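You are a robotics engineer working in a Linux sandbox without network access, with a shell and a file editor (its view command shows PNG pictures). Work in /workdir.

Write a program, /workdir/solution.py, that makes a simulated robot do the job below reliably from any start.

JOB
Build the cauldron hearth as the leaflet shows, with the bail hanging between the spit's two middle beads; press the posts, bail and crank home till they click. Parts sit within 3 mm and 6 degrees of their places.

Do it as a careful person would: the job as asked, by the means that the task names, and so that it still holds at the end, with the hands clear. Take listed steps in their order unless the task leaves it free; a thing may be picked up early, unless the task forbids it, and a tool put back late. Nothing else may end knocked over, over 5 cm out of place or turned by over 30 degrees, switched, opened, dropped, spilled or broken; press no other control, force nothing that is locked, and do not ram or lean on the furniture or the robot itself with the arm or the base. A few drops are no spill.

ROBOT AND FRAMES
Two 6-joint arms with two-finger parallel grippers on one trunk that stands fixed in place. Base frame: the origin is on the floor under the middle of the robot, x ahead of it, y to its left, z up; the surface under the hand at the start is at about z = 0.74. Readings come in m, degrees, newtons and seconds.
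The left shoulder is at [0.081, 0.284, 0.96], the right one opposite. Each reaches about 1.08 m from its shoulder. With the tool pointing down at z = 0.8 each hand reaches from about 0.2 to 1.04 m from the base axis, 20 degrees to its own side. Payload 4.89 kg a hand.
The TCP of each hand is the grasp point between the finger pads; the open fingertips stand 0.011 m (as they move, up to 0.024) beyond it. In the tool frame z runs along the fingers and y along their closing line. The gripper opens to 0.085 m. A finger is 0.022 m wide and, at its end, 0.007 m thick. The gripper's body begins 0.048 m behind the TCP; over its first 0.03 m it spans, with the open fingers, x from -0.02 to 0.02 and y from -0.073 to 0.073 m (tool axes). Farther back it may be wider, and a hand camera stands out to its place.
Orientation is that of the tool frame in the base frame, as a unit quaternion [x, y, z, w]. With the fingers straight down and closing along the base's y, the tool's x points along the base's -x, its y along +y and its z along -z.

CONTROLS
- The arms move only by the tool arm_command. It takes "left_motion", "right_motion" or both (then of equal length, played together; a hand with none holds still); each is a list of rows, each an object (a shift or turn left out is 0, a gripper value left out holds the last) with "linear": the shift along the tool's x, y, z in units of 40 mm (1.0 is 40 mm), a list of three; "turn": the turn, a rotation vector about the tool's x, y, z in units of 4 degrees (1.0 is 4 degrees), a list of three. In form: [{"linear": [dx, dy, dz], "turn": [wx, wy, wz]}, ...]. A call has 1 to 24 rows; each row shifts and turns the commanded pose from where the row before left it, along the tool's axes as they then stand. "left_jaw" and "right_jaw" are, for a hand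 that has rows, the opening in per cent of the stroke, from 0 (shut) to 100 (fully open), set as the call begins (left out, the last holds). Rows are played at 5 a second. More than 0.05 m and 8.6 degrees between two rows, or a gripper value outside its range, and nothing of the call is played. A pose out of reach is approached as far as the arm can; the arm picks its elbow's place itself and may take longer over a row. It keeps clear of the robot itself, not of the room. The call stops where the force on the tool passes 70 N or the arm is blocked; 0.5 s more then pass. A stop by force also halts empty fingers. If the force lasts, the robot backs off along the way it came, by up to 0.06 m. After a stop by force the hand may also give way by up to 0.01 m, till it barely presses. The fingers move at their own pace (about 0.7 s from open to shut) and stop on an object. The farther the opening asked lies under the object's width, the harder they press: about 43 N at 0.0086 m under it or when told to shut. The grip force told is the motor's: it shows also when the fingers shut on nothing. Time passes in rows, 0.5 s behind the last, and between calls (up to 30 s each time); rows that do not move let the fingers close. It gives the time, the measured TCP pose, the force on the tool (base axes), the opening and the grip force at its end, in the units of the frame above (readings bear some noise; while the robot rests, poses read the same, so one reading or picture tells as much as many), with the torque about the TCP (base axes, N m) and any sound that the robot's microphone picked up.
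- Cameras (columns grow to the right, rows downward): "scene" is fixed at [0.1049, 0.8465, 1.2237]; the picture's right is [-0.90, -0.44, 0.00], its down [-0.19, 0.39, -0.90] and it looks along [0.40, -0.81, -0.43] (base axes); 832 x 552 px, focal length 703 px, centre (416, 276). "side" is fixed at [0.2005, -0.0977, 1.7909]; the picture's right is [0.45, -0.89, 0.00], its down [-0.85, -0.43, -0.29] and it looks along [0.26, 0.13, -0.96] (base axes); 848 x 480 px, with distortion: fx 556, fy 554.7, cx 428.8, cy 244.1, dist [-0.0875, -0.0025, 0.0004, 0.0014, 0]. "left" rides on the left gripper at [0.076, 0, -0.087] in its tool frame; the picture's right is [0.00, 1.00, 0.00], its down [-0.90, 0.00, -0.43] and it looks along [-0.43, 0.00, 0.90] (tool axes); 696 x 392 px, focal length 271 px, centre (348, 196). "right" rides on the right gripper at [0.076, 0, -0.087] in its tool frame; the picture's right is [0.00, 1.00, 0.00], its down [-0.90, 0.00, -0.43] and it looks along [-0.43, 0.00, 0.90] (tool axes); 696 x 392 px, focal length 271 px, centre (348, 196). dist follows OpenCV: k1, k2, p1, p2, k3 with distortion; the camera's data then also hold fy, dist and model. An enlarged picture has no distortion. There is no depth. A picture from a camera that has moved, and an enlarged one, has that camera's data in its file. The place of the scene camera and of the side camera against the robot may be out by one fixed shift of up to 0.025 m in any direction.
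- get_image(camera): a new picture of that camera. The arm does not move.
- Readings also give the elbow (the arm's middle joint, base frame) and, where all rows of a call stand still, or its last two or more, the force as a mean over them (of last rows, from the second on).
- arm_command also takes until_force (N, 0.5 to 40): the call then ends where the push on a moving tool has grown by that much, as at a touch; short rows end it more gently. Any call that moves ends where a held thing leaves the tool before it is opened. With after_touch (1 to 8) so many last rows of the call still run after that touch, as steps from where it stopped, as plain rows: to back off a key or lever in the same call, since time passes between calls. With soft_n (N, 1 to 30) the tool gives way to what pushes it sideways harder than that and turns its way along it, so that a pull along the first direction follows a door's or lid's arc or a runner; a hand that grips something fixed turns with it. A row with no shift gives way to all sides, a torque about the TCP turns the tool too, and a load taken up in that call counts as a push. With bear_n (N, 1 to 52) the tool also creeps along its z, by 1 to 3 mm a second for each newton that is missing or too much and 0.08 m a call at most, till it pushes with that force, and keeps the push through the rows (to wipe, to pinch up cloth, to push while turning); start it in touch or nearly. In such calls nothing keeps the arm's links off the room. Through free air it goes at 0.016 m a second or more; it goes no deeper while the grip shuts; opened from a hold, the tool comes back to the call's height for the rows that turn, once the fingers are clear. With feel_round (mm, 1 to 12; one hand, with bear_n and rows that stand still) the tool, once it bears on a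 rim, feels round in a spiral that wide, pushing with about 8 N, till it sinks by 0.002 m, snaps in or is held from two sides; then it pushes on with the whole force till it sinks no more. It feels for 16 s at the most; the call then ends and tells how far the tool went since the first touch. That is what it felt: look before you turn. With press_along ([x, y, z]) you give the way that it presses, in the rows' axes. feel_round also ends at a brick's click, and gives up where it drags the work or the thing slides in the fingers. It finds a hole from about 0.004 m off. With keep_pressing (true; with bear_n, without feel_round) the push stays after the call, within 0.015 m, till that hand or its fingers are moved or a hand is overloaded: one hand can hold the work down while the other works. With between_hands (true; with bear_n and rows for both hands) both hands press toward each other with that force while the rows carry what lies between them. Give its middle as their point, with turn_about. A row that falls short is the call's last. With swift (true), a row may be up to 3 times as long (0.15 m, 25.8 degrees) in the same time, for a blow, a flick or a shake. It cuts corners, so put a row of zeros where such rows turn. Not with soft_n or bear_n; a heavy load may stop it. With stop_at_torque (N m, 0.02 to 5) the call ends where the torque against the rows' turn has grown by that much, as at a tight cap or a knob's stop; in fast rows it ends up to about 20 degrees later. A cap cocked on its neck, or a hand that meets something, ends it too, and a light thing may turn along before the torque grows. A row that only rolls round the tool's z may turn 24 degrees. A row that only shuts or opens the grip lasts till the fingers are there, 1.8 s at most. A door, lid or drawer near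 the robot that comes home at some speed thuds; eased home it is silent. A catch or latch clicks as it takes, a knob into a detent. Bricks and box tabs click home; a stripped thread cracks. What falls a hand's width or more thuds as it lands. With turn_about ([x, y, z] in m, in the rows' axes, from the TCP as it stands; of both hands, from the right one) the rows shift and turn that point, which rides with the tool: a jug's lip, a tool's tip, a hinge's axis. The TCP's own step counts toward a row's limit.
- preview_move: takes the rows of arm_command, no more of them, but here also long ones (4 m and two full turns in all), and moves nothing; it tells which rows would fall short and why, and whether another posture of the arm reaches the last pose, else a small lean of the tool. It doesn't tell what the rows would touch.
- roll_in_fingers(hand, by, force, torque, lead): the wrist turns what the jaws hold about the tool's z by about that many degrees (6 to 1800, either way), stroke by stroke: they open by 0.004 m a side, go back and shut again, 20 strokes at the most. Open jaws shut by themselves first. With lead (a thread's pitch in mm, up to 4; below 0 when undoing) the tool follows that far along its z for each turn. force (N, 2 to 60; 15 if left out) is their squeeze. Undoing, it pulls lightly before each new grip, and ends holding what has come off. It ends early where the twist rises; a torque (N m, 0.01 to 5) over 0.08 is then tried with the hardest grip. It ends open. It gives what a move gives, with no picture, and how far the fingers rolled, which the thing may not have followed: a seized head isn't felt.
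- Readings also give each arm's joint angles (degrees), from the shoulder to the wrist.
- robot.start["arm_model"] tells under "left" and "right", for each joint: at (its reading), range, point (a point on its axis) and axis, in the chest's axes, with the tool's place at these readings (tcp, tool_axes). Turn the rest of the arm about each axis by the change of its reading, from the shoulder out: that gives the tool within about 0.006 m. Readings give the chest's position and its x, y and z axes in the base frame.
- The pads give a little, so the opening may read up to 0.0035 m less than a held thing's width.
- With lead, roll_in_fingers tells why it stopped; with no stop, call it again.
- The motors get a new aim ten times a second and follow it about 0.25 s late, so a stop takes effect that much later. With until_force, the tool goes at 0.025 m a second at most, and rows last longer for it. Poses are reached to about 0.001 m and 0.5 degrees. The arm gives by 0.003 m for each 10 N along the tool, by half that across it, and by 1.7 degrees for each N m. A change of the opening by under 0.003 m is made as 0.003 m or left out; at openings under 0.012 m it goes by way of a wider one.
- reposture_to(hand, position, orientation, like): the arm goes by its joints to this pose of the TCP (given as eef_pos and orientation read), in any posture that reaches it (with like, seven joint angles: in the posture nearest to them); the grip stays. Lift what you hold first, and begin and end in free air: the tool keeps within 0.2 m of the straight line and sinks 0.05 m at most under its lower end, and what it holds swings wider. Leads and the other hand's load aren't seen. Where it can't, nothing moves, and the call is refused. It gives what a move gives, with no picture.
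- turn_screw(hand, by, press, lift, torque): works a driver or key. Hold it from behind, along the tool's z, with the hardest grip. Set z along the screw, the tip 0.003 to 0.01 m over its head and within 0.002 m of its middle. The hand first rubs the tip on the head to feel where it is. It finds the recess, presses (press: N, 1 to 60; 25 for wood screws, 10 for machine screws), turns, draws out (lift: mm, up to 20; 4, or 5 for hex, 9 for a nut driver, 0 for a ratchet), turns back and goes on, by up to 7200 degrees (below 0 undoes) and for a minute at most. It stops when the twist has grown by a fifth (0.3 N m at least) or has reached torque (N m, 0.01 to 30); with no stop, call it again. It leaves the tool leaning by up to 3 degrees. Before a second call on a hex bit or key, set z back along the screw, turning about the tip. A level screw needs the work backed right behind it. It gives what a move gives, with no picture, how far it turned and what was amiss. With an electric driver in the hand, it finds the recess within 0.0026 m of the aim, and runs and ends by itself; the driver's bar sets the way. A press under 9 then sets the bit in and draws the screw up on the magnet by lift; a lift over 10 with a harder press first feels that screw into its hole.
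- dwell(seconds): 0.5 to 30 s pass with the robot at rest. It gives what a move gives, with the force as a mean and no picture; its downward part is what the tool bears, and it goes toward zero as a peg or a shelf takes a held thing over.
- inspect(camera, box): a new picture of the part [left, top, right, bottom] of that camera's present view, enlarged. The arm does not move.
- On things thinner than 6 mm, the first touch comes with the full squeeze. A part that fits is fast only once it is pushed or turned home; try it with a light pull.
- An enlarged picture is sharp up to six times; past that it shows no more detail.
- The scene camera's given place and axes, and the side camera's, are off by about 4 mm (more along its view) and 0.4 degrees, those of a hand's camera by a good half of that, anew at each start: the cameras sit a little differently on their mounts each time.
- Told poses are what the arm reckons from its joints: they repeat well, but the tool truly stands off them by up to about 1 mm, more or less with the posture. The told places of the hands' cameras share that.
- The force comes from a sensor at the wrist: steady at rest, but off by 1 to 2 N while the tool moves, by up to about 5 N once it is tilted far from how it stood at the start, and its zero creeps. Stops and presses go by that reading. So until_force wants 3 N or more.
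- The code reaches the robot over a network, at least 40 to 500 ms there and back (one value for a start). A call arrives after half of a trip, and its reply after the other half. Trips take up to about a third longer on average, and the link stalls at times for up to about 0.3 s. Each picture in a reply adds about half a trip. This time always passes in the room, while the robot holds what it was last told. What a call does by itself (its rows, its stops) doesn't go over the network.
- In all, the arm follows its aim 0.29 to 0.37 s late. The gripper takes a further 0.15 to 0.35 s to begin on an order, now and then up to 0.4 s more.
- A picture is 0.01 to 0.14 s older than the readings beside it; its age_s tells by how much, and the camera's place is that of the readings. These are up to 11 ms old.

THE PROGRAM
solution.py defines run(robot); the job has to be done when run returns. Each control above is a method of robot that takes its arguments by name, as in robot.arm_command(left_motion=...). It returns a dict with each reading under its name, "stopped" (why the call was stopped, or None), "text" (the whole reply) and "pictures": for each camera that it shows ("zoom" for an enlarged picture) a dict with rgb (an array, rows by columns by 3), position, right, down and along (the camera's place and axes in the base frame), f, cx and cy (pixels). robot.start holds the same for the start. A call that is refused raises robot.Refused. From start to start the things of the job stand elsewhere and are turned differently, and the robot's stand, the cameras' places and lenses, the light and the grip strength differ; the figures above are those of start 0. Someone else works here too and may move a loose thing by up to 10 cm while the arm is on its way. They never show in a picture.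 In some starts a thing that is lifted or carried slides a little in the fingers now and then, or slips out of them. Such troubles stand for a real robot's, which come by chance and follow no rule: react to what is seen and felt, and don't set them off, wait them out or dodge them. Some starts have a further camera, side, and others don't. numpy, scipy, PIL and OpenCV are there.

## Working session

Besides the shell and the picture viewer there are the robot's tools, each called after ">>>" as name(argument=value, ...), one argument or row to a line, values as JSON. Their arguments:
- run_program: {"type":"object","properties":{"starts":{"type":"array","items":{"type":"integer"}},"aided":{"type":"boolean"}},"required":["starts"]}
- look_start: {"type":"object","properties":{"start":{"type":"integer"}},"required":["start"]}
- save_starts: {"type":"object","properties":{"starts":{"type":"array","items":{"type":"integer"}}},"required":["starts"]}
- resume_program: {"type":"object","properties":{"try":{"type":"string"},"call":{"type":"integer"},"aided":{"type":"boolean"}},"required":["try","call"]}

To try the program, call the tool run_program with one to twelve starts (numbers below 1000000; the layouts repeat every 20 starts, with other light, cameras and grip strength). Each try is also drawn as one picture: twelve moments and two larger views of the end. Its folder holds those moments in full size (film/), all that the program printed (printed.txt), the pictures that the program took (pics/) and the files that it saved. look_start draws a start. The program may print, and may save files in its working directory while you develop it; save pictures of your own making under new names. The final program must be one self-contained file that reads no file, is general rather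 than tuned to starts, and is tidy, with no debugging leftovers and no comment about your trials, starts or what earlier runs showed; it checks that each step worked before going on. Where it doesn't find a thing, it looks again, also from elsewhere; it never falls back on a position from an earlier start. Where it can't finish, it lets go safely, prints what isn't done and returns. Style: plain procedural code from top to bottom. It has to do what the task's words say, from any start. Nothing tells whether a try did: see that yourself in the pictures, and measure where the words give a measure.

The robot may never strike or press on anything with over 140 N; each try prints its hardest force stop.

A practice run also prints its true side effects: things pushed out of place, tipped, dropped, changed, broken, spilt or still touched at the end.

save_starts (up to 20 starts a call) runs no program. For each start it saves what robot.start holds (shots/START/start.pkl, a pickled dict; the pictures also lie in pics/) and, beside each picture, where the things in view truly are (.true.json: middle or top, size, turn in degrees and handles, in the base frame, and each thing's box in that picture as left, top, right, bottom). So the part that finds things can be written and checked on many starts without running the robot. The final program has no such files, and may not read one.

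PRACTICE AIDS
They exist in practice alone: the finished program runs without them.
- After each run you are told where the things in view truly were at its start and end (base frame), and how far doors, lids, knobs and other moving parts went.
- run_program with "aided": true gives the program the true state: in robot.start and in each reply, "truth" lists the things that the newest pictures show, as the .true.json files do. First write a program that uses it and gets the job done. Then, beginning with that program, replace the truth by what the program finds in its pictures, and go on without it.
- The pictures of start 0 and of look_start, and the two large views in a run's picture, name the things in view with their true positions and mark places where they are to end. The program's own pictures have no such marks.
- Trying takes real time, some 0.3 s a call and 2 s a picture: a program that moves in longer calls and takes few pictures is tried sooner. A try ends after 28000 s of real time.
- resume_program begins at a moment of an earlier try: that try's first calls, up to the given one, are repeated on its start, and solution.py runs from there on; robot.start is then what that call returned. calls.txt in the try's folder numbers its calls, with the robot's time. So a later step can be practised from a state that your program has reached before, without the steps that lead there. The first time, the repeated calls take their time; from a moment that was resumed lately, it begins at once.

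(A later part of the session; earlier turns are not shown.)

View /tmp/m0.png

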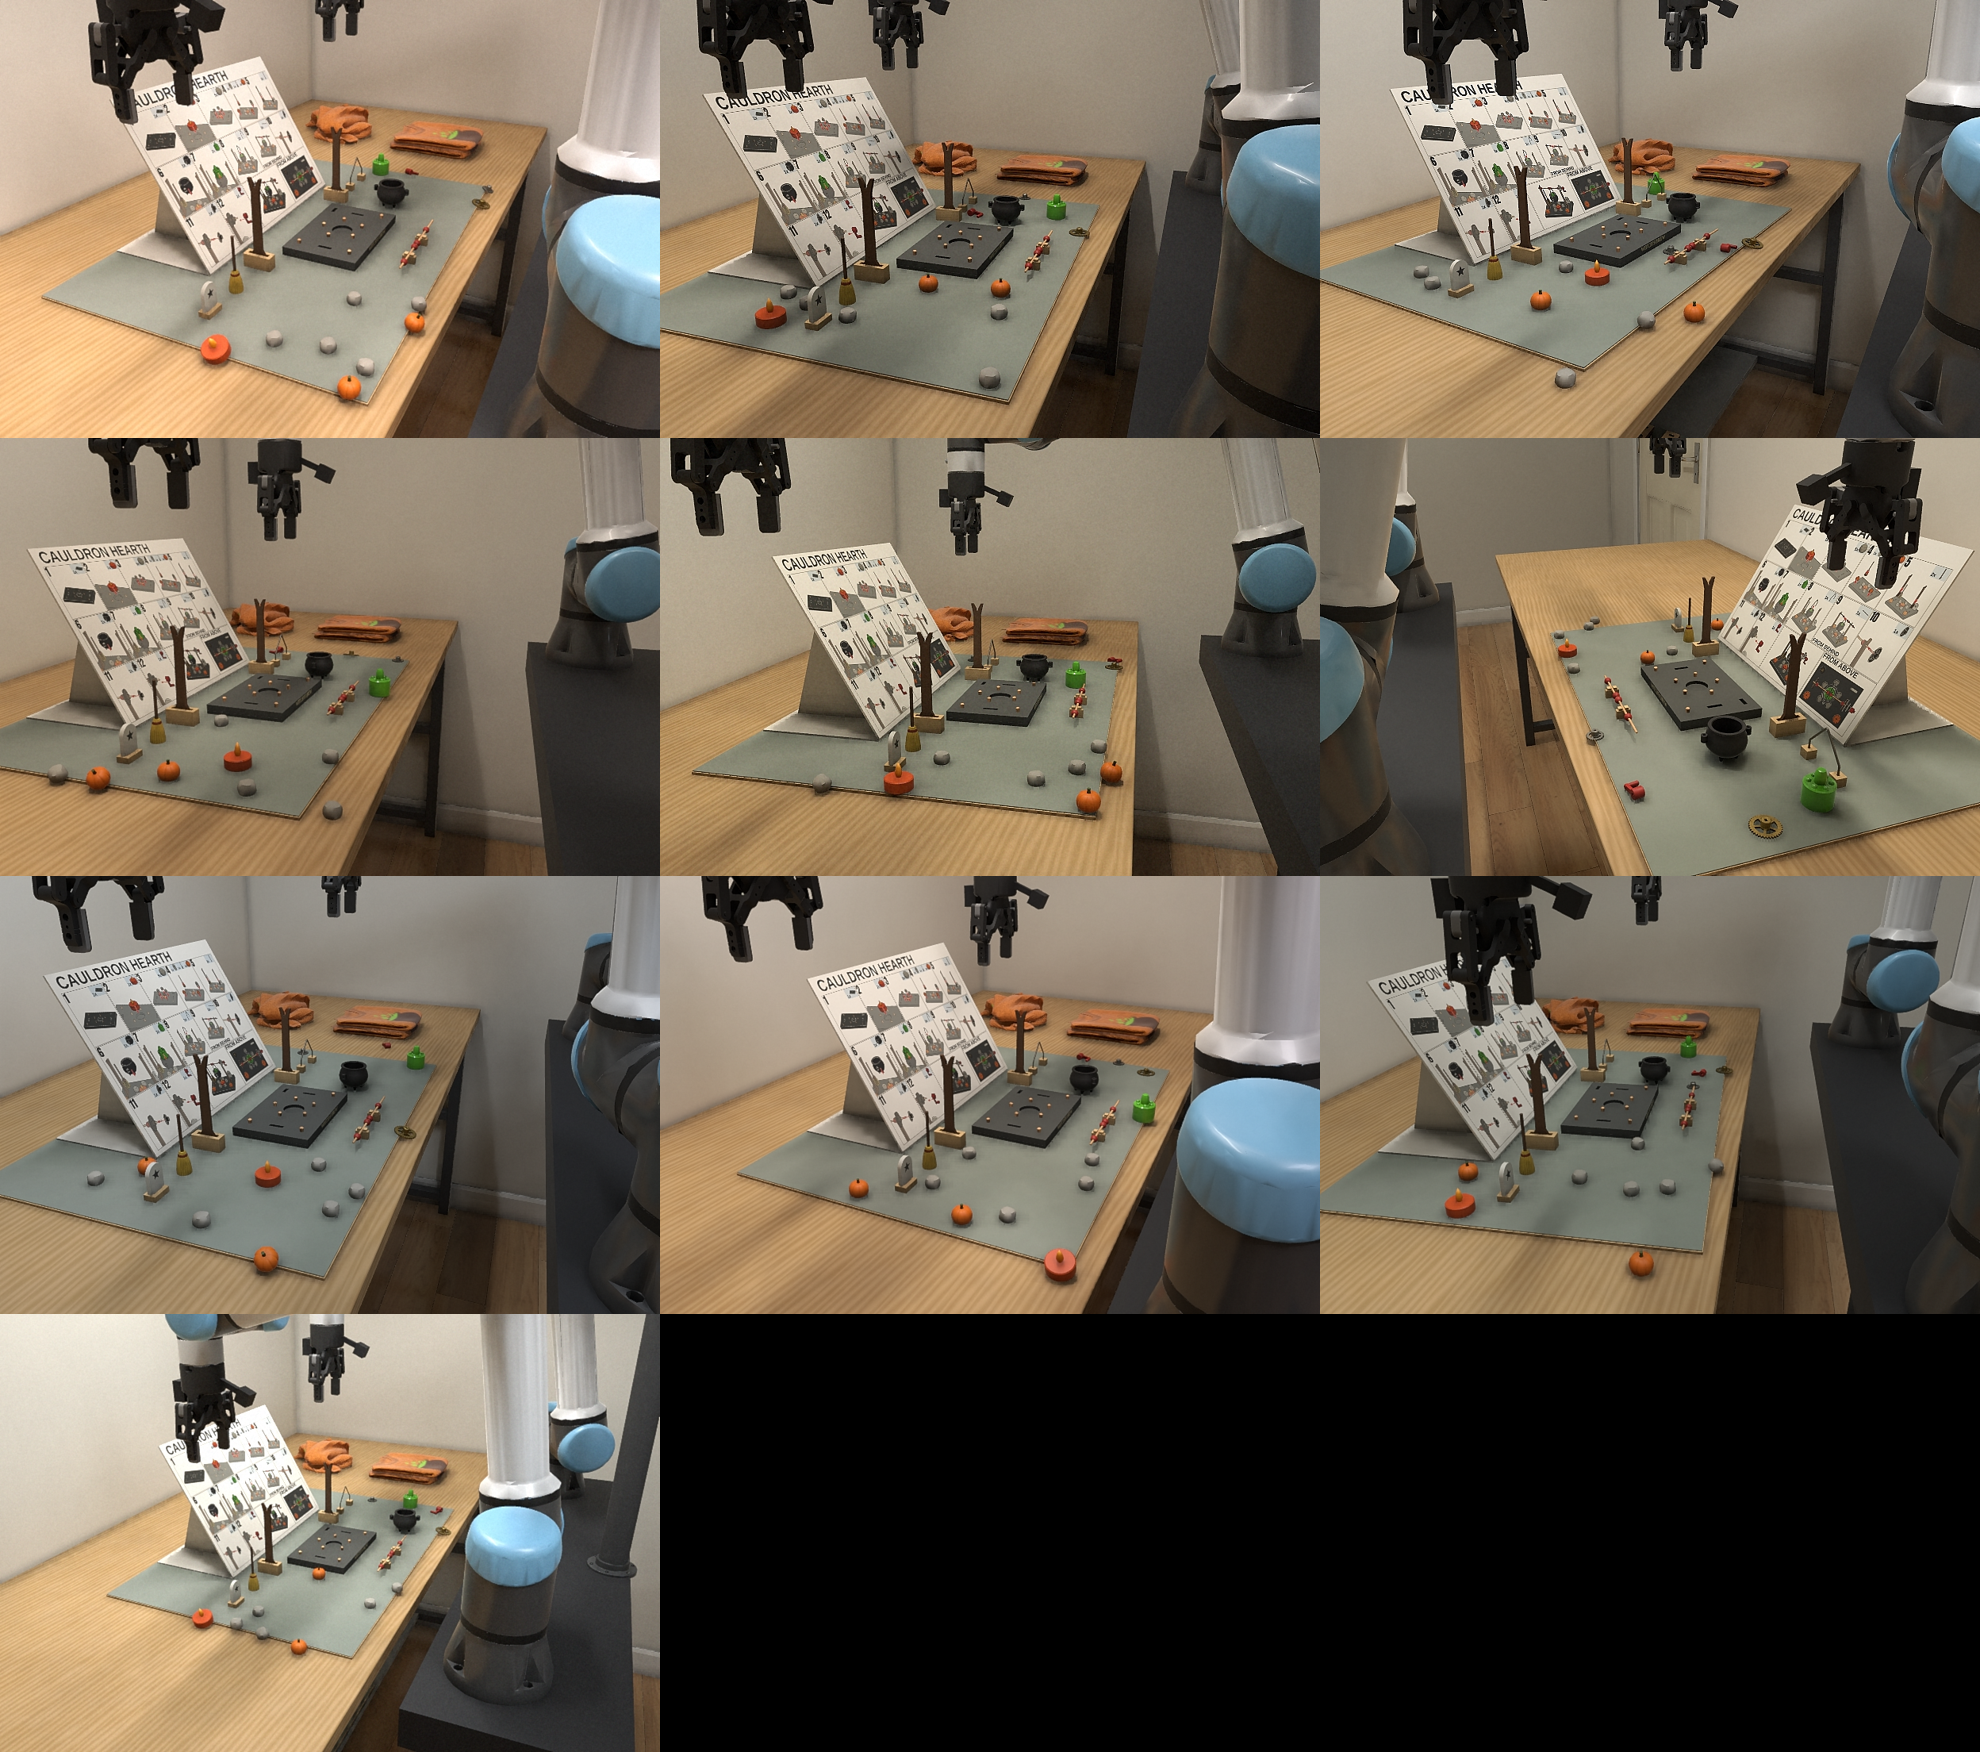

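View /tmp/m1.png

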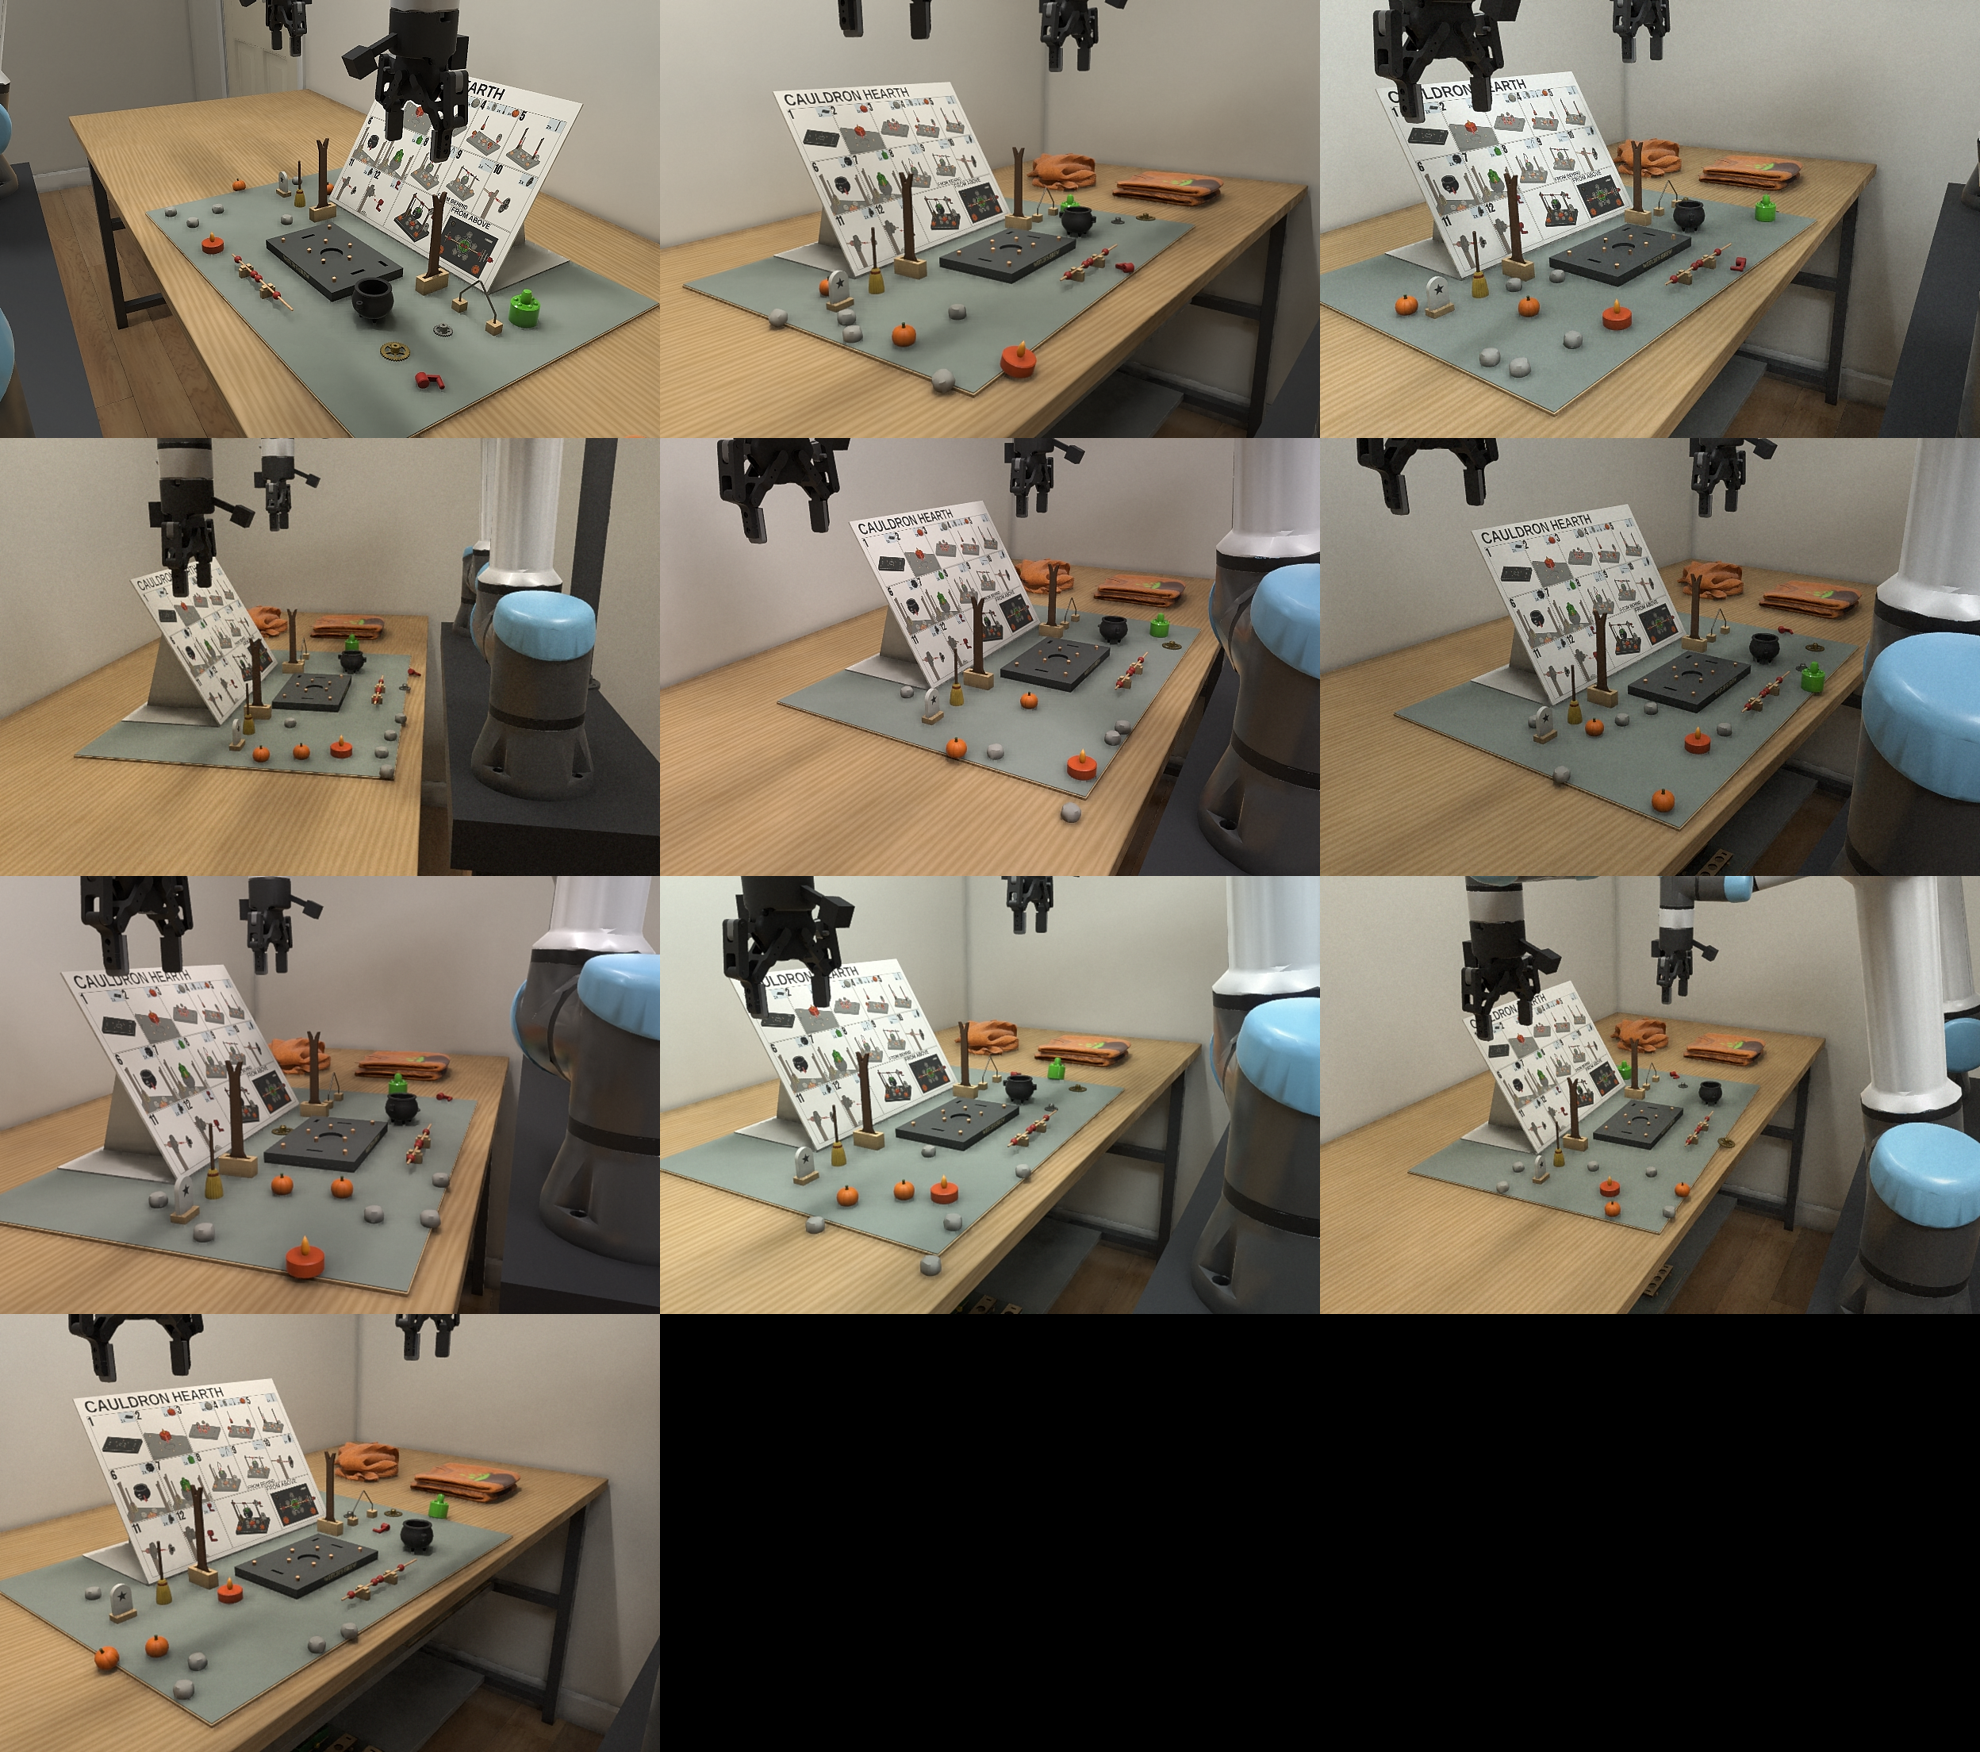

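```bash
cd /workdir; python3 -c "
import json,pickle,collections
D=collections.defaultdict(list)
for i in range(20):
    t=json.load(open(f'shots/{i}/pics/000_scene.true.json'))
    for th in t['things']:
        D[th['name']].append((i,th))
for n,l in D.items():
    print(n,len(l))
    if n in('hearth stone',): 
        print([ (i,th['centre'],th['tilt']) for i,th in l if th['tilt']>0 or th['centre'][2]<0.752])
        continue
    for i,th in l: print('  ',i,th['centre'],th['size'],th['yaw'],th['tilt'],th['foot_top_z'],{k:v for k,v in th.items() if k not in('name','centre','size','yaw','tilt','foot_top_z','box')} or '')
" | cut -c1-1500
```

```text
hearth base 20
   0 [0.484, 0.038, 0.757] [0.2, 0.132, 0.023] -88.0 0 [0.746, 0.769] 
   1 [0.482, -0.022, 0.757] [0.2, 0.132, 0.023] -88.0 0 [0.746, 0.769] 
   2 [0.608, 0.068, 0.757] [0.2, 0.132, 0.023] -93.0 0 [0.746, 0.769] 
   3 [0.603, -0.16, 0.757] [0.2, 0.132, 0.023] -90.0 0 [0.746, 0.769] 
   4 [0.53, -0.107, 0.757] [0.2, 0.132, 0.023] -90.0 0 [0.746, 0.769] 
   5 [0.533, -0.092, 0.757] [0.2, 0.132, 0.023] -91.0 0 [0.746, 0.769] 
   6 [0.58, 0.093, 0.757] [0.2, 0.132, 0.023] -90.0 0 [0.746, 0.769] 
   7 [0.431, -0.063, 0.757] [0.2, 0.132, 0.023] -89.0 0 [0.746, 0.769] 
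   8 [0.531, -0.03, 0.757] [0.2, 0.132, 0.023] -87.0 0 [0.746, 0.769] 
   9 [0.48, 0.043, 0.757] [0.2, 0.132, 0.023] -90.0 0 [0.746, 0.769] 
   10 [0.557, -0.034, 0.757] [0.2, 0.132, 0.023] -85.0 0 [0.746, 0.769] 
   11 [0.617, -0.018, 0.757] [0.2, 0.132, 0.023] -87.0 0 [0.746, 0.769] 
   12 [0.595, -0.024, 0.757] [0.2, 0.132, 0.023] -96.0 0 [0.746, 0.769] 
   13 [0.43, -0.007, 0.757] [0.2, 0.132, 0.023] -90.0 0 [0.746, 0.769] 
   14 [0.442, 0.017, 0.757] [0.2, 0.132, 0.023] -91.0 0 [0.746, 0.769] 
   15 [0.52, -0.014, 0.757] [0.2, 0.132, 0.023] -88.0 0 [0.746, 0.769] 
   16 [0.43, 0.143, 0.757] [0.2, 0.132, 0.023] -90.0 0 [0.746, 0.769] 
   17 [0.588, 0.087, 0.757] [0.2, 0.132, 0.023] -89.0 0 [0.746, 0.769] 
   18 [0.634, -0.032, 0.757] [0.2, 0.132, 0.023] -87.0 0 [0.746, 0.769] 
   19 [0.668, 0.038, 0.757] [0.2, 0.132, 0.023] -92.0 0 [0.746, 0.769] 
fire light 20
   0 [0.488, 0.402, 0.762] [0.036, 0.036, 0.033] 132.0 22 [0.737, 0.787] 
   1 [0.605, 0.288, 0.762] [0.036, 0.036, 0.033] -104.0 0 [0.746, 0.779] 
   2 [0.552, 0.231, 0.762] [0.036, 0.036, 0.033] -93.0 0 [0.746, 0.779] 
   3 [0.534, 0.107, 0.762] [0.036, 0.036, 0.033] -158.0 0 [0.746, 0.779] 
   4 [0.577, 0.239, 0.762] [0.036, 0.036, 0.033] -50.0 0 [0.746, 0.779] 
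   5 [0.364, 0.143, 0.762] [0.036, 0.036, 0.033] -66.0 0 [0.746, 0.779] 
   6 [0.531, 0.299, 0.762] [0.036, 0.036, 0.033] -14.0 0 [0.746, 0.779] 
   7 [0.242, 0.301, 0.76] [0.036, 0.036, 0.033] 91.0 15 [0.74, 0.781] 
   8 [0.634, 0.308, 0.762] [0.036, 0.036, 0.033] 18.0 0 [0.746, 0.779] 
   9 [0.577, 0.412, 0.76] [0.036, 0.036, 0.033] 44.0 15 [0.738, 0.783] 
   10 [0.402, 0.097, 0.762] [0.036, 0.036, 0.033] -23.0 0 [0.746, 0.779] 
   11 [0.403, 0.265, 0.76] [0.036, 0.036, 0.033] 84.0 15 [0.739, 0.781] 
   12 [0.484, 0.174, 0.762] [0.036, 0.036, 0.033] 74.0 0 [0.746, 0.779] 
   13 [0.33, 0.283, 0.762] [0.036, 0.036, 0.033] 86.0 0 [0.746, 0.779] 
   14 [0.281, 0.335, 0.762] [0.036, 0.036, 0.033] 0.0 0 [0.746, 0.779] 
   15 [0.394, 0.175, 0.762] [0.036, 0.036, 0.033] 118.0 0 [0.746, 0.779] 
   16 [0.339, 0.494, 0.762] [0.036, 0.036, 0.033] 65.0 0 [0.746, 0.779] 
   17 [0.459, 0.331, 0.762] [0.036, 0.036, 0.033] 88.0 0 [0.746, 0.779] 
   18 [0.555, 0.244, 0.762] [0.036, 0.036, 0.033] -130.0 0 [0.746, 0.779] 
   19 [0.682, 0.196, 0.762] [0.036, 0.036, 0.033] 80.0 0 [0.746, 0.779] 
hearth stone 100
[(2, [0.443, 0.463, 0.747], 0), (2, [0.426, 0.314, 0.751], 27), (3, [0.385, 0.179, 0.747], 0), (3, [0.731, 0.203, 0.752], 30), (4, [0.67, 0.257, 0.752], 30), (5, [0.46, 0.312, 0.747], 0), (8, [0.328, 0.132, 0.752], 28), (9, [0.456, 0.407, 0.752], 28), (11, [0.443, 0.339, 0.752], 26), (11, [0.703, 0.35, 0.752], 33), (14, [0.264, 0.417, 0.747], 0), (17, [0.555, 0.463, 0.747], 0), (17, [0.386, 0.466, 0.747], 0)]
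small pumpkin 40
   0 [0.308, 0.388, 0.758] [0.028, 0.028, 0.025] -127.0 0 [0.746, 0.771] 
   0 [0.281, 0.233, 0.756] [0.028, 0.028, 0.025] 43.0 22 [0.738, 0.775] 
   1 [0.364, 0.113, 0.758] [0.028, 0.028, 0.025] -10.0 0 [0.746, 0.771] 
   1 [0.464, 0.134, 0.758] [0.028, 0.028, 0.025] 56.0 0 [0.746, 0.771] 
   2 [0.571, 0.338, 0.758] [0.028, 0.028, 0.025] 23.0 0 [0.746, 0.771] 
   2 [0.382, 0.266, 0.752] [0.028, 0.028, 0.025] 125.0 0 [0.74, 0.765] 
   3 [0.599, 0.164, 0.758] [0.028, 0.028, 0.025] -170.0 0 [0.746, 0.771] 
   3 [0.671, 0.205, 0.757] [0.028, 0.028, 0.025] -119.0 29 [0.737, 0.777] 
   4 [0.35, 0.239, 0.758] [0.028, 0.028, 0.025] 124.0 0 [0.746, 0.771] 
   4 [0.328, 0.148, 0.755] [0.028, 0.028, 0.025] -179.0 15 [0.74, 0.771] 
   5 [0.697, 0.172, 0.758] [0.028, 0.028, 0.025] 119.0 0 [0.746, 0.771] 
   5 [0.498, 0.057, 0.758] [0.028, 0.028, 0.025] 97.0 0 [0.746, 0.771] 
   6 [0.704, 0.336, 0.758] [0.028, 0.028, 0.025] 29.0 0 [0.746, 0.771] 
   6 [0.457, 0.458, 0.757] [0.028, 0.028, 0.025] 8.0 28 [0.739, 0.775] 
   7 [0.547, 0.274, 0.758] [0.028, 0.028, 0.025] 39.0 0 [0.746, 0.771] 
   7 [0.388, 0.266, 0.758] [0.028, 0.028, 0.025] -91.0 0 [0.746, 0.771] 
   8 [0.385, 0.359, 0.752] [0.028, 0.028, 0.025] 77.0 0 [0.74, 0.765] 
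   8 [0.667, 0.233, 0.758] [0.028, 0.028, 0.025] 123.0 0 [0.746, 0.771] 
   9 [0.38, 0.417, 0.752] [0.028, 0.028, 0.025] 104.0 0 [0.74, 0.765] 
   9 [0.455, 0.176, 0.758] [0.028, 0.028, 0.025] 144.0 0 [0.746, 0.771] 
   10 [0.69, 0.224, 0.758] [0.028, 0.028, 0.025] -99.0 0 [0.746, 0.771] 
   10 [0.537, 0.332, 0.756] [0.028, 0.028, 0.025] 62.0 22 [0.738, 0.775] 
   11 [0.726, 0.255, 0.758] [0.028, 0.028, 0.025] -176.0 0 [0.746, 0.771] 
   11 [0.537, 0.299, 0.758] [0.028, 0.028, 0.025] 43.0 0 [0.746, 0.771] 
   12 [0.596, 0.205, 0.758] [0.028, 0.028, 0.025] 36.0 0 [0.746, 0.771] 
   12 [0.737, 0.276, 0.758] [0.028, 0.028, 0.025] 36.0 0 [0.746, 0.771] 
   13 [0.452, 0.325, 0.758] [0.028, 0.028, 0.025] 5.0 0 [0.746, 0.771] 
   13 [0.391, 0.306, 0.758] [0.028, 0.028, 0.025] -60.0 0 [0.746, 0.771] 
   14 [0.439, 0.372, 0.758] [0.028, 0.028, 0.025] 10.0 0 [0.746, 0.771] 
   14 [0.416, 0.198, 0.758] [0.028, 0.028, 0.025] 40.0 0 [0.746, 0.771] 
   15 [0.354, 0.318, 0.758] [0.028, 0.028, 0.025] 122.0 0 [0.746, 0.771] 
   15 [0.538, 0.226, 0.758] [0.028, 0.028, 0.025] 160.0 0 [0.746, 0.771] 
   16 [0.43, 0.333, 0.758] [0.028, 0.028, 0.025] 55.0 0 [0.746, 0.771] 
   16 [0.357, 0.32, 0.758] [0.028, 0.028, 0.025] 116.0 0 [0.746, 0.771] 
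   17 [0.506, 0.354, 0.758] [0.028, 0.028, 0.025] 167.0 0 [0.746, 0.771] 
   17 [0.559, 0.402, 0.758] [0.028, 0.028, 0.025] 62.0 0 [0.746, 0.771] 
   18 [0.436, 0.193, 0.758] [0.028, 0.028, 0.025] 96.0 0 [0.746, 0.771] 
   18 [0.516, 0.302, 0.758] [0.028, 0.028, 0.025] 174.0 0 [0.746, 0.771] 
   19 [0.668, 0.405, 0.756] [0.028, 0.028, 0.025] 118.0 23 [0.738, 0.775] 
   19 [0.64, 0.354, 0.758] [0.028, 0.028, 0.025] -3.0 0 [0.746, 0.771] 
toy broom 20
   0 [0.552, 0.265, 0.792] [0.021, 0.021, 0.092] -88.0 0 [0.746, 0.838] 
   1 [0.55, 0.206, 0.792] [0.021, 0.021, 0.092] -88.0 0 [0.746, 0.838] 
   2 [0.695, 0.288, 0.792] [0.021, 0.021, 0.092] -93.0 0 [0.746, 0.838] 
   3 [0.68, 0.065, 0.792] [0.021, 0.021, 0.092] -90.0 0 [0.746, 0.838] 
   4 [0.605, 0.118, 0.792] [0.021, 0.021, 0.092] -90.0 0 [0.746, 0.838] 
   5 [0.613, 0.131, 0.792] [0.021, 0.021, 0.092] -91.0 0 [0.746, 0.838] 
   6 [0.655, 0.318, 0.792] [0.021, 0.021, 0.092] -90.0 0 [0.746, 0.838] 
   7 [0.501, 0.164, 0.792] [0.021, 0.021, 0.092] -89.0 0 [0.746, 0.838] 
   8 [0.594, 0.199, 0.792] [0.021, 0.021, 0.092] -87.0 0 [0.746, 0.838] 
   9 [0.555, 0.268, 0.792] [0.021, 0.021, 0.092] -90.0 0 [0.746, 0.838] 
   10 [0.613, 0.197, 0.792] [0.021, 0.021, 0.092] -85.0 0 [0.746, 0.838] 
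   11 [0.681, 0.211, 0.792] [0.021, 0.021, 0.092] -87.0 0 [0.746, 0.838] 
   12 [0.693, 0.192, 0.792] [0.021, 0.021, 0.092] -96.0 0 [0.746, 0.838] 
   13 [0.505, 0.218, 0.792] [0.021, 0.021, 0.092] -90.0 0 [0.746, 0.838] 
   14 [0.521, 0.241, 0.792] [0.021, 0.021, 0.092] -91.0 0 [0.746, 0.838] 
   15 [0.587, 0.214, 0.792] [0.021, 0.021, 0.092] -88.0 0 [0.746, 0.838] 
   16 [0.505, 0.368, 0.792] [0.021, 0.021, 0.092] -90.0 0 [0.746, 0.838] 
   17 [0.659, 0.314, 0.792] [0.021, 0.021, 0.092] -89.0 0 [0.746, 0.838] 
   18 [0.695, 0.197, 0.792] [0.021, 0.021, 0.092] -87.0 0 [0.746, 0.838] 
   19 [0.749, 0.261, 0.792] [0.021, 0.021, 0.092] -92.0 0 [0.746, 0.838] 
headstone 20
   0 [0.55, 0.33, 0.771] [0.028, 0.006, 0.05] -88.0 0 [0.746, 0.795] 
   1 [0.548, 0.271, 0.771] [0.028, 0.006, 0.05] -88.0 0 [0.746, 0.795] 
   2 [0.698, 0.353, 0.771] [0.028, 0.006, 0.05] -93.0 0 [0.746, 0.795] 
   3 [0.68, 0.13, 0.771] [0.028, 0.006, 0.05] -90.0 0 [0.746, 0.795] 
   4 [0.605, 0.183, 0.771] [0.028, 0.006, 0.05] -90.0 0 [0.746, 0.795] 
   5 [0.615, 0.196, 0.771] [0.028, 0.006, 0.05] -91.0 0 [0.746, 0.795] 
   6 [0.655, 0.383, 0.771] [0.028, 0.006, 0.05] -90.0 0 [0.746, 0.795] 
   7 [0.499, 0.229, 0.771] [0.028, 0.006, 0.05] -89.0 0 [0.746, 0.795] 
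   8 [0.59, 0.264, 0.771] [0.028, 0.006, 0.05] -87.0 0 [0.746, 0.795] 
   9 [0.555, 0.333, 0.771] [0.028, 0.006, 0.05] -90.0 0 [0.746, 0.795] 
   10 [0.607, 0.261, 0.771] [0.028, 0.006, 0.05] -85.0 0 [0.746, 0.795] 
   11 [0.677, 0.276, 0.771] [0.028, 0.006, 0.05] -87.0 0 [0.746, 0.795] 
   12 [0.699, 0.256, 0.771] [0.028, 0.006, 0.05] -96.0 0 [0.746, 0.795] 
   13 [0.505, 0.283, 0.771] [0.028, 0.006, 0.05] -90.0 0 [0.746, 0.795] 
   14 [0.522, 0.306, 0.771] [0.028, 0.006, 0.05] -91.0 0 [0.746, 0.795] 
   15 [0.585, 0.278, 0.771] [0.028, 0.006, 0.05] -88.0 0 [0.746, 0.795] 
   16 [0.505, 0.433, 0.771] [0.028, 0.006, 0.05] -90.0 0 [0.746, 0.795] 
   17 [0.658, 0.379, 0.771] [0.028, 0.006, 0.05] -89.0 0 [0.746, 0.795] 
   18 [0.691, 0.262, 0.771] [0.028, 0.006, 0.05] -87.0 0 [0.746, 0.795] 
   19 [0.751, 0.326, 0.771] [0.028, 0.006, 0.05] -92.0 0 [0.746, 0.795] 
lugged cauldron 20
   0 [0.459, -0.138, 0.769] [0.073, 0.058, 0.047] 2.0 0 [0.746, 0.793] 
   1 [0.458, -0.197, 0.769] [0.073, 0.058, 0.047] 2.0 0 [0.746, 0.793] 
   2 [0.569, -0.106, 0.769] [0.073, 0.058, 0.047] -3.0 0 [0.746, 0.793] 
   3 [0.562, -0.322, 0.769] [0.073, 0.058, 0.047] 90.0 0 [0.746, 0.793] 
   4 [0.5, -0.282, 0.769] [0.073, 0.058, 0.047] 0.0 0 [0.746, 0.793] 
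   5 [0.499, -0.267, 0.769] [0.073, 0.058, 0.047] -1.0 0 [0.746, 0.793] 
   6 [0.524, -0.075, 0.769] [0.073, 0.058, 0.047] 73.0 0 [0.746, 0.793] 
   7 [0.384, -0.227, 0.769] [0.073, 0.058, 0.047] 143.0 0 [0.746, 0.793] 
   8 [0.493, -0.196, 0.769] [0.073, 0.058, 0.047] -16.0 0 [0.746, 0.793] 
   9 [0.369, -0.131, 0.769] [0.073, 0.058, 0.047] -162.0 0 [0.746, 0.793] 
   10 [0.533, -0.196, 0.769] [0.073, 0.058, 0.047] -156.0 0 [0.746, 0.793] 
   11 [0.596, -0.194, 0.769] [0.073, 0.058, 0.047] 3.0 0 [0.746, 0.793] 
   12 [0.56, -0.195, 0.769] [0.073, 0.058, 0.047] 122.0 0 [0.746, 0.793] 
   13 [0.374, -0.19, 0.769] [0.073, 0.058, 0.047] 165.0 0 [0.746, 0.793] 
   14 [0.395, -0.166, 0.769] [0.073, 0.058, 0.047] -59.0 0 [0.746, 0.793] 
   15 [0.466, -0.188, 0.769] [0.073, 0.058, 0.047] 120.0 0 [0.746, 0.793] 
   16 [0.354, -0.018, 0.769] [0.073, 0.058, 0.047] 72.0 0 [0.746, 0.793] 
   17 [0.561, -0.088, 0.769] [0.073, 0.058, 0.047] 1.0 0 [0.746, 0.793] 
   18 [0.544, -0.231, 0.769] [0.073, 0.058, 0.047] -55.0 0 [0.746, 0.793] 
   19 [0.575, -0.141, 0.769] [0.073, 0.058, 0.047] 141.0 0 [0.746, 0.793] 
potion plug 20
   0 [0.545, -0.297, 0.77] [0.039, 0.039, 0.048] 156.0 0 [0.746, 0.794] 
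   1 [0.373, -0.262, 0.77] [0.039, 0.039, 0.048] 62.0 0 [0.746, 0.794] 
   2 [0.706, -0.26, 0.77] [0.039, 0.039, 0.048] 132.0 0 [0.746, 0.794] 
   3 [0.424, -0.249, 0.77] [0.039, 0.039, 0.048] 179.0 0 [0.746, 0.794] 
   4 [0.415, -0.254, 0.77] [0.039, 0.039, 0.048] 94.0 0 [0.746, 0.794] 
   5 [0.557, -0.393, 0.77] [0.039, 0.039, 0.048] 27.0 0 [0.746, 0.794] 
   6 [0.432, -0.235, 0.77] [0.039, 0.039, 0.048] -41.0 0 [0.746, 0.794] 
   7 [0.248, -0.148, 0.77] [0.039, 0.039, 0.048] -74.0 0 [0.746, 0.794] 
   8 [0.45, -0.38, 0.77] [0.039, 0.039, 0.048] -171.0 0 [0.746, 0.794] 
   9 [0.402, -0.287, 0.77] [0.039, 0.039, 0.048] -74.0 0 [0.746, 0.794] 
   10 [0.709, -0.303, 0.77] [0.039, 0.039, 0.048] -173.0 0 [0.746, 0.794] 
   11 [0.664, -0.287, 0.77] [0.039, 0.039, 0.048] 86.0 0 [0.746, 0.794] 
   12 [0.457, -0.315, 0.77] [0.039, 0.039, 0.048] 21.0 0 [0.746, 0.794] 
   13 [0.402, -0.403, 0.764] [0.039, 0.039, 0.048] -35.0 0 [0.74, 0.788] 
   14 [0.319, -0.249, 0.77] [0.039, 0.039, 0.048] -80.0 0 [0.746, 0.794] 
   15 [0.342, -0.116, 0.77] [0.039, 0.039, 0.048] -95.0 0 [0.746, 0.794] 
   16 [0.399, -0.2, 0.77] [0.039, 0.039, 0.048] -8.0 0 [0.746, 0.794] 
   17 [0.566, -0.283, 0.768] [0.039, 0.039, 0.048] -58.0 15 [0.738, 0.798] 
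   18 [0.814, -0.292, 0.77] [0.039, 0.039, 0.048] -168.0 0 [0.746, 0.794] 
   19 [0.634, -0.333, 0.768] [0.039, 0.039, 0.048] -14.0 14 [0.739, 0.796] 
beaded spit 20
   0 [0.349, 0.022, 0.762] [0.012, 0.012, 0.192] -178.0 90 [0.756, 0.767] 
   1 [0.348, -0.038, 0.762] [0.012, 0.012, 0.192] -178.0 90 [0.756, 0.767] 
   2 [0.473, 0.063, 0.762] [0.012, 0.012, 0.192] 177.0 90 [0.756, 0.767] 
   3 [0.468, -0.171, 0.762] [0.012, 0.012, 0.192] 180.0 90 [0.756, 0.767] 
   4 [0.395, -0.119, 0.762] [0.012, 0.012, 0.192] 180.0 90 [0.756, 0.767] 
   5 [0.397, -0.101, 0.762] [0.012, 0.012, 0.192] 179.0 90 [0.756, 0.767] 
   6 [0.445, 0.081, 0.762] [0.012, 0.012, 0.192] 180.0 90 [0.756, 0.767] 
   7 [0.297, -0.078, 0.762] [0.012, 0.012, 0.192] -179.0 90 [0.756, 0.767] 
   8 [0.397, -0.049, 0.762] [0.012, 0.012, 0.192] -177.0 90 [0.756, 0.767] 
   9 [0.345, 0.031, 0.762] [0.012, 0.012, 0.192] 180.0 90 [0.756, 0.767] 
   10 [0.424, -0.057, 0.762] [0.012, 0.012, 0.192] -175.0 90 [0.756, 0.767] 
   11 [0.483, -0.036, 0.762] [0.012, 0.012, 0.192] -177.0 90 [0.756, 0.767] 
   12 [0.459, -0.022, 0.762] [0.012, 0.012, 0.192] 174.0 90 [0.756, 0.767] 
   13 [0.295, -0.019, 0.762] [0.012, 0.012, 0.192] 180.0 90 [0.756, 0.767] 
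   14 [0.307, 0.008, 0.762] [0.012, 0.012, 0.192] 179.0 90 [0.756, 0.767] 
   15 [0.386, -0.031, 0.762] [0.012, 0.012, 0.192] -178.0 90 [0.756, 0.767] 
   16 [0.295, 0.131, 0.762] [0.012, 0.012, 0.192] 180.0 90 [0.756, 0.767] 
   17 [0.453, 0.073, 0.762] [0.012, 0.012, 0.192] -179.0 90 [0.756, 0.767] 
   18 [0.5, -0.052, 0.762] [0.012, 0.012, 0.192] -177.0 90 [0.756, 0.767] 
   19 [0.533, 0.03, 0.762] [0.012, 0.012, 0.192] 178.0 90 [0.756, 0.767] 
big spit gear 20
   0 [0.296, -0.225, 0.75] [0.037, 0.036, 0.01] -141.0 14 [0.738, 0.761] 
   1 [0.31, -0.182, 0.751] [0.037, 0.036, 0.01] 178.0 0 [0.746, 0.756] 
   2 [0.402, -0.034, 0.749] [0.037, 0.036, 0.01] 66.0 12 [0.739, 0.759] 
   3 [0.548, -0.522, 0.75] [0.037, 0.036, 0.01] 94.0 17 [0.74, 0.761] 
   4 [0.349, -0.413, 0.751] [0.037, 0.036, 0.01] 24.0 0 [0.746, 0.756] 
   5 [0.477, -0.41, 0.751] [0.037, 0.036, 0.01] -124.0 0 [0.746, 0.756] 
   6 [0.383, 0.083, 0.749] [0.037, 0.036, 0.01] 78.0 13 [0.739, 0.76] 
   7 [0.294, -0.382, 0.751] [0.037, 0.036, 0.01] -144.0 0 [0.746, 0.756] 
   8 [0.356, -0.291, 0.751] [0.037, 0.036, 0.01] 172.0 0 [0.746, 0.756] 
   9 [0.28, -0.164, 0.749] [0.037, 0.036, 0.01] -21.0 12 [0.739, 0.759] 
   10 [0.515, -0.278, 0.751] [0.037, 0.036, 0.01] 22.0 0 [0.746, 0.756] 
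   11 [0.54, -0.371, 0.751] [0.037, 0.036, 0.01] -119.0 0 [0.746, 0.756] 
   12 [0.639, -0.347, 0.751] [0.037, 0.036, 0.01] -161.0 0 [0.746, 0.756] 
   13 [0.401, -0.329, 0.751] [0.037, 0.036, 0.01] 157.0 0 [0.746, 0.756] 
   14 [0.279, -0.188, 0.751] [0.037, 0.036, 0.01] -158.0 0 [0.746, 0.756] 
   15 [0.41, -0.309, 0.751] [0.037, 0.036, 0.01] -94.0 0 [0.746, 0.756] 
   16 [0.527, 0.099, 0.751] [0.037, 0.036, 0.01] -95.0 0 [0.746, 0.756] 
   17 [0.488, -0.215, 0.751] [0.037, 0.036, 0.01] -39.0 0 [0.746, 0.756] 
   18 [0.434, -0.041, 0.749] [0.037, 0.036, 0.01] 53.0 12 [0.738, 0.76] 
   19 [0.712, -0.283, 0.751] [0.037, 0.036, 0.01] -24.0 0 [0.746, 0.756] 
little spit gear 20
   0 [0.3, -0.31, 0.749] [0.025, 0.024, 0.01] -63.0 21 [0.739, 0.76] 
   1 [0.471, -0.373, 0.751] [0.025, 0.024, 0.01] -6.0 0 [0.746, 0.756] 
   2 [0.509, 0.072, 0.751] [0.025, 0.024, 0.01] 47.0 0 [0.746, 0.756] 
   3 [0.435, -0.501, 0.751] [0.025, 0.024, 0.01] 173.0 0 [0.746, 0.756] 
   4 [0.661, -0.409, 0.751] [0.025, 0.024, 0.01] 0.0 0 [0.746, 0.756] 
   5 [0.343, -0.163, 0.751] [0.025, 0.024, 0.01] -134.0 0 [0.746, 0.756] 
   6 [0.699, -0.237, 0.751] [0.025, 0.024, 0.01] -127.0 0 [0.746, 0.756] 
   7 [0.362, -0.418, 0.751] [0.025, 0.024, 0.01] -95.0 0 [0.746, 0.756] 
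   8 [0.409, -0.18, 0.751] [0.025, 0.024, 0.01] -115.0 0 [0.746, 0.756] 
   9 [0.51, -0.289, 0.751] [0.025, 0.024, 0.01] -21.0 0 [0.746, 0.756] 
   10 [0.596, -0.271, 0.751] [0.025, 0.024, 0.01] -32.0 0 [0.746, 0.756] 
   11 [0.571, -0.311, 0.751] [0.025, 0.024, 0.01] 153.0 0 [0.746, 0.756] 
   12 [0.461, -0.378, 0.749] [0.025, 0.024, 0.01] -17.0 20 [0.739, 0.759] 
   13 [0.244, -0.076, 0.751] [0.025, 0.024, 0.01] -70.0 0 [0.746, 0.756] 
   14 [0.441, -0.251, 0.751] [0.025, 0.024, 0.01] 71.0 0 [0.746, 0.756] 
   15 [0.387, -0.188, 0.751] [0.025, 0.024, 0.01] -101.0 0 [0.746, 0.756] 
   16 [0.348, -0.101, 0.751] [0.025, 0.024, 0.01] 171.0 0 [0.746, 0.756] 
   17 [0.484, -0.067, 0.751] [0.025, 0.024, 0.01] -114.0 0 [0.746, 0.756] 
   18 [0.645, -0.301, 0.751] [0.025, 0.024, 0.01] -13.0 0 [0.746, 0.756] 
   19 [0.773, -0.215, 0.751] [0.025, 0.024, 0.01] -119.0 0 [0.746, 0.756] 
```

```bash
cd /workdir; python3 -c "
import json,pickle,numpy as np
for i in range(20):
    s=pickle.load(open(f'shots/{i}/start.pkl','rb'))
    print(i,s['left_eef_pos'],s['right_eef_pos'],s['chest position'],list(s['pictures']),s['pictures']['left']['f'],s['pictures']['right']['f'],s['pictures']['left']['rgb'].shape, 'dist' in s['pictures']['left'], np.round(s['pictures']['left']['position']-s['left_eef_pos'],4), s['left_orientation'])
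"
```

```text
0 [0.5654, 0.3637, 1.0493] [0.5528, -0.0929, 1.0799] [-0.0, 0.0001, 0.9599] ['scene', 'right', 'left', 'side'] 271.4 271.4 (392, 696, 3) False [-0.076   0.0003  0.0876] [0.0, 1.0, 0.0, 0.0]
1 [0.5951, 0.2591, 1.0321] [0.6604, -0.1704, 1.0423] [0.0, 0.0002, 0.96] ['scene', 'right', 'left', 'side'] 271.4 271.4 (392, 696, 3) False [-0.0761  0.0003  0.0875] [0.0, 1.0, 0.0, -0.001]
2 [0.5558, 0.4392, 1.039] [0.5963, -0.1739, 1.0359] [0.0002, -0.0001, 0.96] ['scene', 'right', 'left', 'side'] 271.4 271.4 (392, 696, 3) False [-0.0757  0.0006  0.0875] [0.0, 1.0, 0.0, 0.0]
3 [0.5599, 0.2172, 1.0784] [0.6035, -0.2297, 1.0291] [-0.0001, -0.0, 0.96] ['scene', 'right', 'left', 'side'] 271.4 271.4 (392, 696, 3) False [-0.0755  0.0006  0.0875] [0.0, 1.0, 0.0, 0.0]
4 [0.6909, 0.3329, 1.062] [0.6564, -0.3527, 0.9982] [-0.0, 0.0, 0.9599] ['scene', 'right', 'left', 'side'] 271.4 271.4 (392, 696, 3) False [-0.0757  0.0004  0.0877] [0.0, 1.0, 0.0, 0.0]
5 [0.6198, 0.2863, 1.067] [0.6621, -0.2792, 0.9913] [0.0, 0.0, 0.96] ['scene', 'right', 'left', 'side'] 271.4 271.4 (392, 696, 3) False [-0.0759 -0.0005  0.0874] [0.0, 1.0, 0.0, 0.0]
6 [0.613, 0.4428, 1.092] [0.5543, -0.0841, 1.0825] [-0.0001, 0.0001, 0.9599] ['scene', 'right', 'left', 'side'] 271.4 271.4 (392, 696, 3) False [-0.076  -0.0003  0.0881] [0.0, 1.0, 0.0, -0.001]
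7 [0.5913, 0.3203, 1.0884] [0.5402, -0.1478, 1.0133] [-0.0001, -0.0001, 0.9603] ['scene', 'right', 'left', 'side'] 271.4 271.4 (392, 696, 3) False [-0.0757  0.      0.0875] [0.0, 1.0, 0.0, -0.001]
8 [0.537, 0.318, 1.0203] [0.5121, -0.2277, 1.0682] [-0.0, -0.0, 0.96] ['scene', 'right', 'left', 'side'] 271.4 271.4 (392, 696, 3) False [-0.0761  0.0001  0.0876] [0.0, 1.0, 0.0, 0.0]
9 [0.6064, 0.3047, 1.0352] [0.5536, -0.0902, 1.0685] [-0.0001, 0.0001, 0.9602] ['scene', 'right', 'left', 'side'] 271.4 271.4 (392, 696, 3) False [-0.0758  0.0003  0.0875] [0.0, 1.0, -0.001, 0.001]
10 [0.6725, 0.3765, 1.0182] [0.5649, -0.2254, 1.0011] [0.0, -0.0002, 0.9602] ['scene', 'right', 'left', 'side'] 271.4 271.4 (392, 696, 3) False [-0.0759 -0.0002  0.0878] [0.001, 1.0, 0.0, 0.0]
11 [0.5555, 0.2815, 1.0859] [0.6053, -0.1713, 1.0449] [0.0001, 0.0001, 0.96] ['scene', 'right', 'left', 'side'] 271.4 271.4 (392, 696, 3) False [-0.0752  0.0001  0.0878] [0.0, 1.0, 0.0, 0.0]
12 [0.6164, 0.2806, 1.0157] [0.6278, -0.1531, 1.0503] [0.0001, 0.0001, 0.96] ['scene', 'right', 'left', 'side'] 271.4 271.4 (392, 696, 3) False [-0.0763  0.0001  0.0878] [0.0, 1.0, 0.0, 0.0]
13 [0.5459, 0.3308, 1.024] [0.5508, -0.2202, 1.0848] [-0.0001, 0.0001, 0.9601] ['scene', 'right', 'left', 'side'] 271.4 271.4 (392, 696, 3) False [-0.0757  0.0004  0.0878] [0.0, 1.0, 0.0, 0.0]
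14 [0.6086, 0.4494, 1.0365] [0.5524, -0.0953, 1.0104] [0.0002, 0.0001, 0.96] ['scene', 'right', 'left', 'side'] 271.4 271.4 (392, 696, 3) False [-0.0755 -0.0004  0.088 ] [0.0, 1.0, 0.0, 0.0]
15 [0.5692, 0.4206, 1.0936] [0.5454, -0.1288, 1.0314] [0.0, -0.0001, 0.9601] ['scene', 'right', 'left', 'side'] 271.4 271.4 (392, 696, 3) False [-0.0754 -0.0005  0.0876] [0.0, 1.0, 0.0, 0.0]
16 [0.5258, 0.4404, 1.0242] [0.6061, -0.0519, 1.0064] [-0.0, -0.0, 0.9599] ['scene', 'right', 'left', 'side'] 271.4 271.4 (392, 696, 3) False [-0.0756 -0.0005  0.0873] [0.0, 1.0, 0.0, 0.0]
17 [0.6004, 0.422, 1.0024] [0.5496, -0.1081, 1.077] [-0.0, -0.0001, 0.96] ['scene', 'right', 'left', 'side'] 271.4 271.4 (392, 696, 3) False [-0.0754  0.0002  0.0876] [0.0, 1.0, -0.001, 0.001]
18 [0.6503, 0.371, 1.0736] [0.6229, -0.1871, 1.0118] [0.0001, 0.0002, 0.9601] ['scene', 'right', 'left', 'side'] 271.4 271.4 (392, 696, 3) False [-0.0758  0.0002  0.0876] [-0.001, 1.0, 0.0, 0.0]
19 [0.6524, 0.3225, 1.0761] [0.5514, -0.1027, 1.0797] [0.0001, 0.0002, 0.9598] ['scene', 'right', 'left', 'side'] 271.4 271.4 (392, 696, 3) False [-0.076   0.0005  0.0875] [0.0, 1.0, -0.001, 0.0]
```

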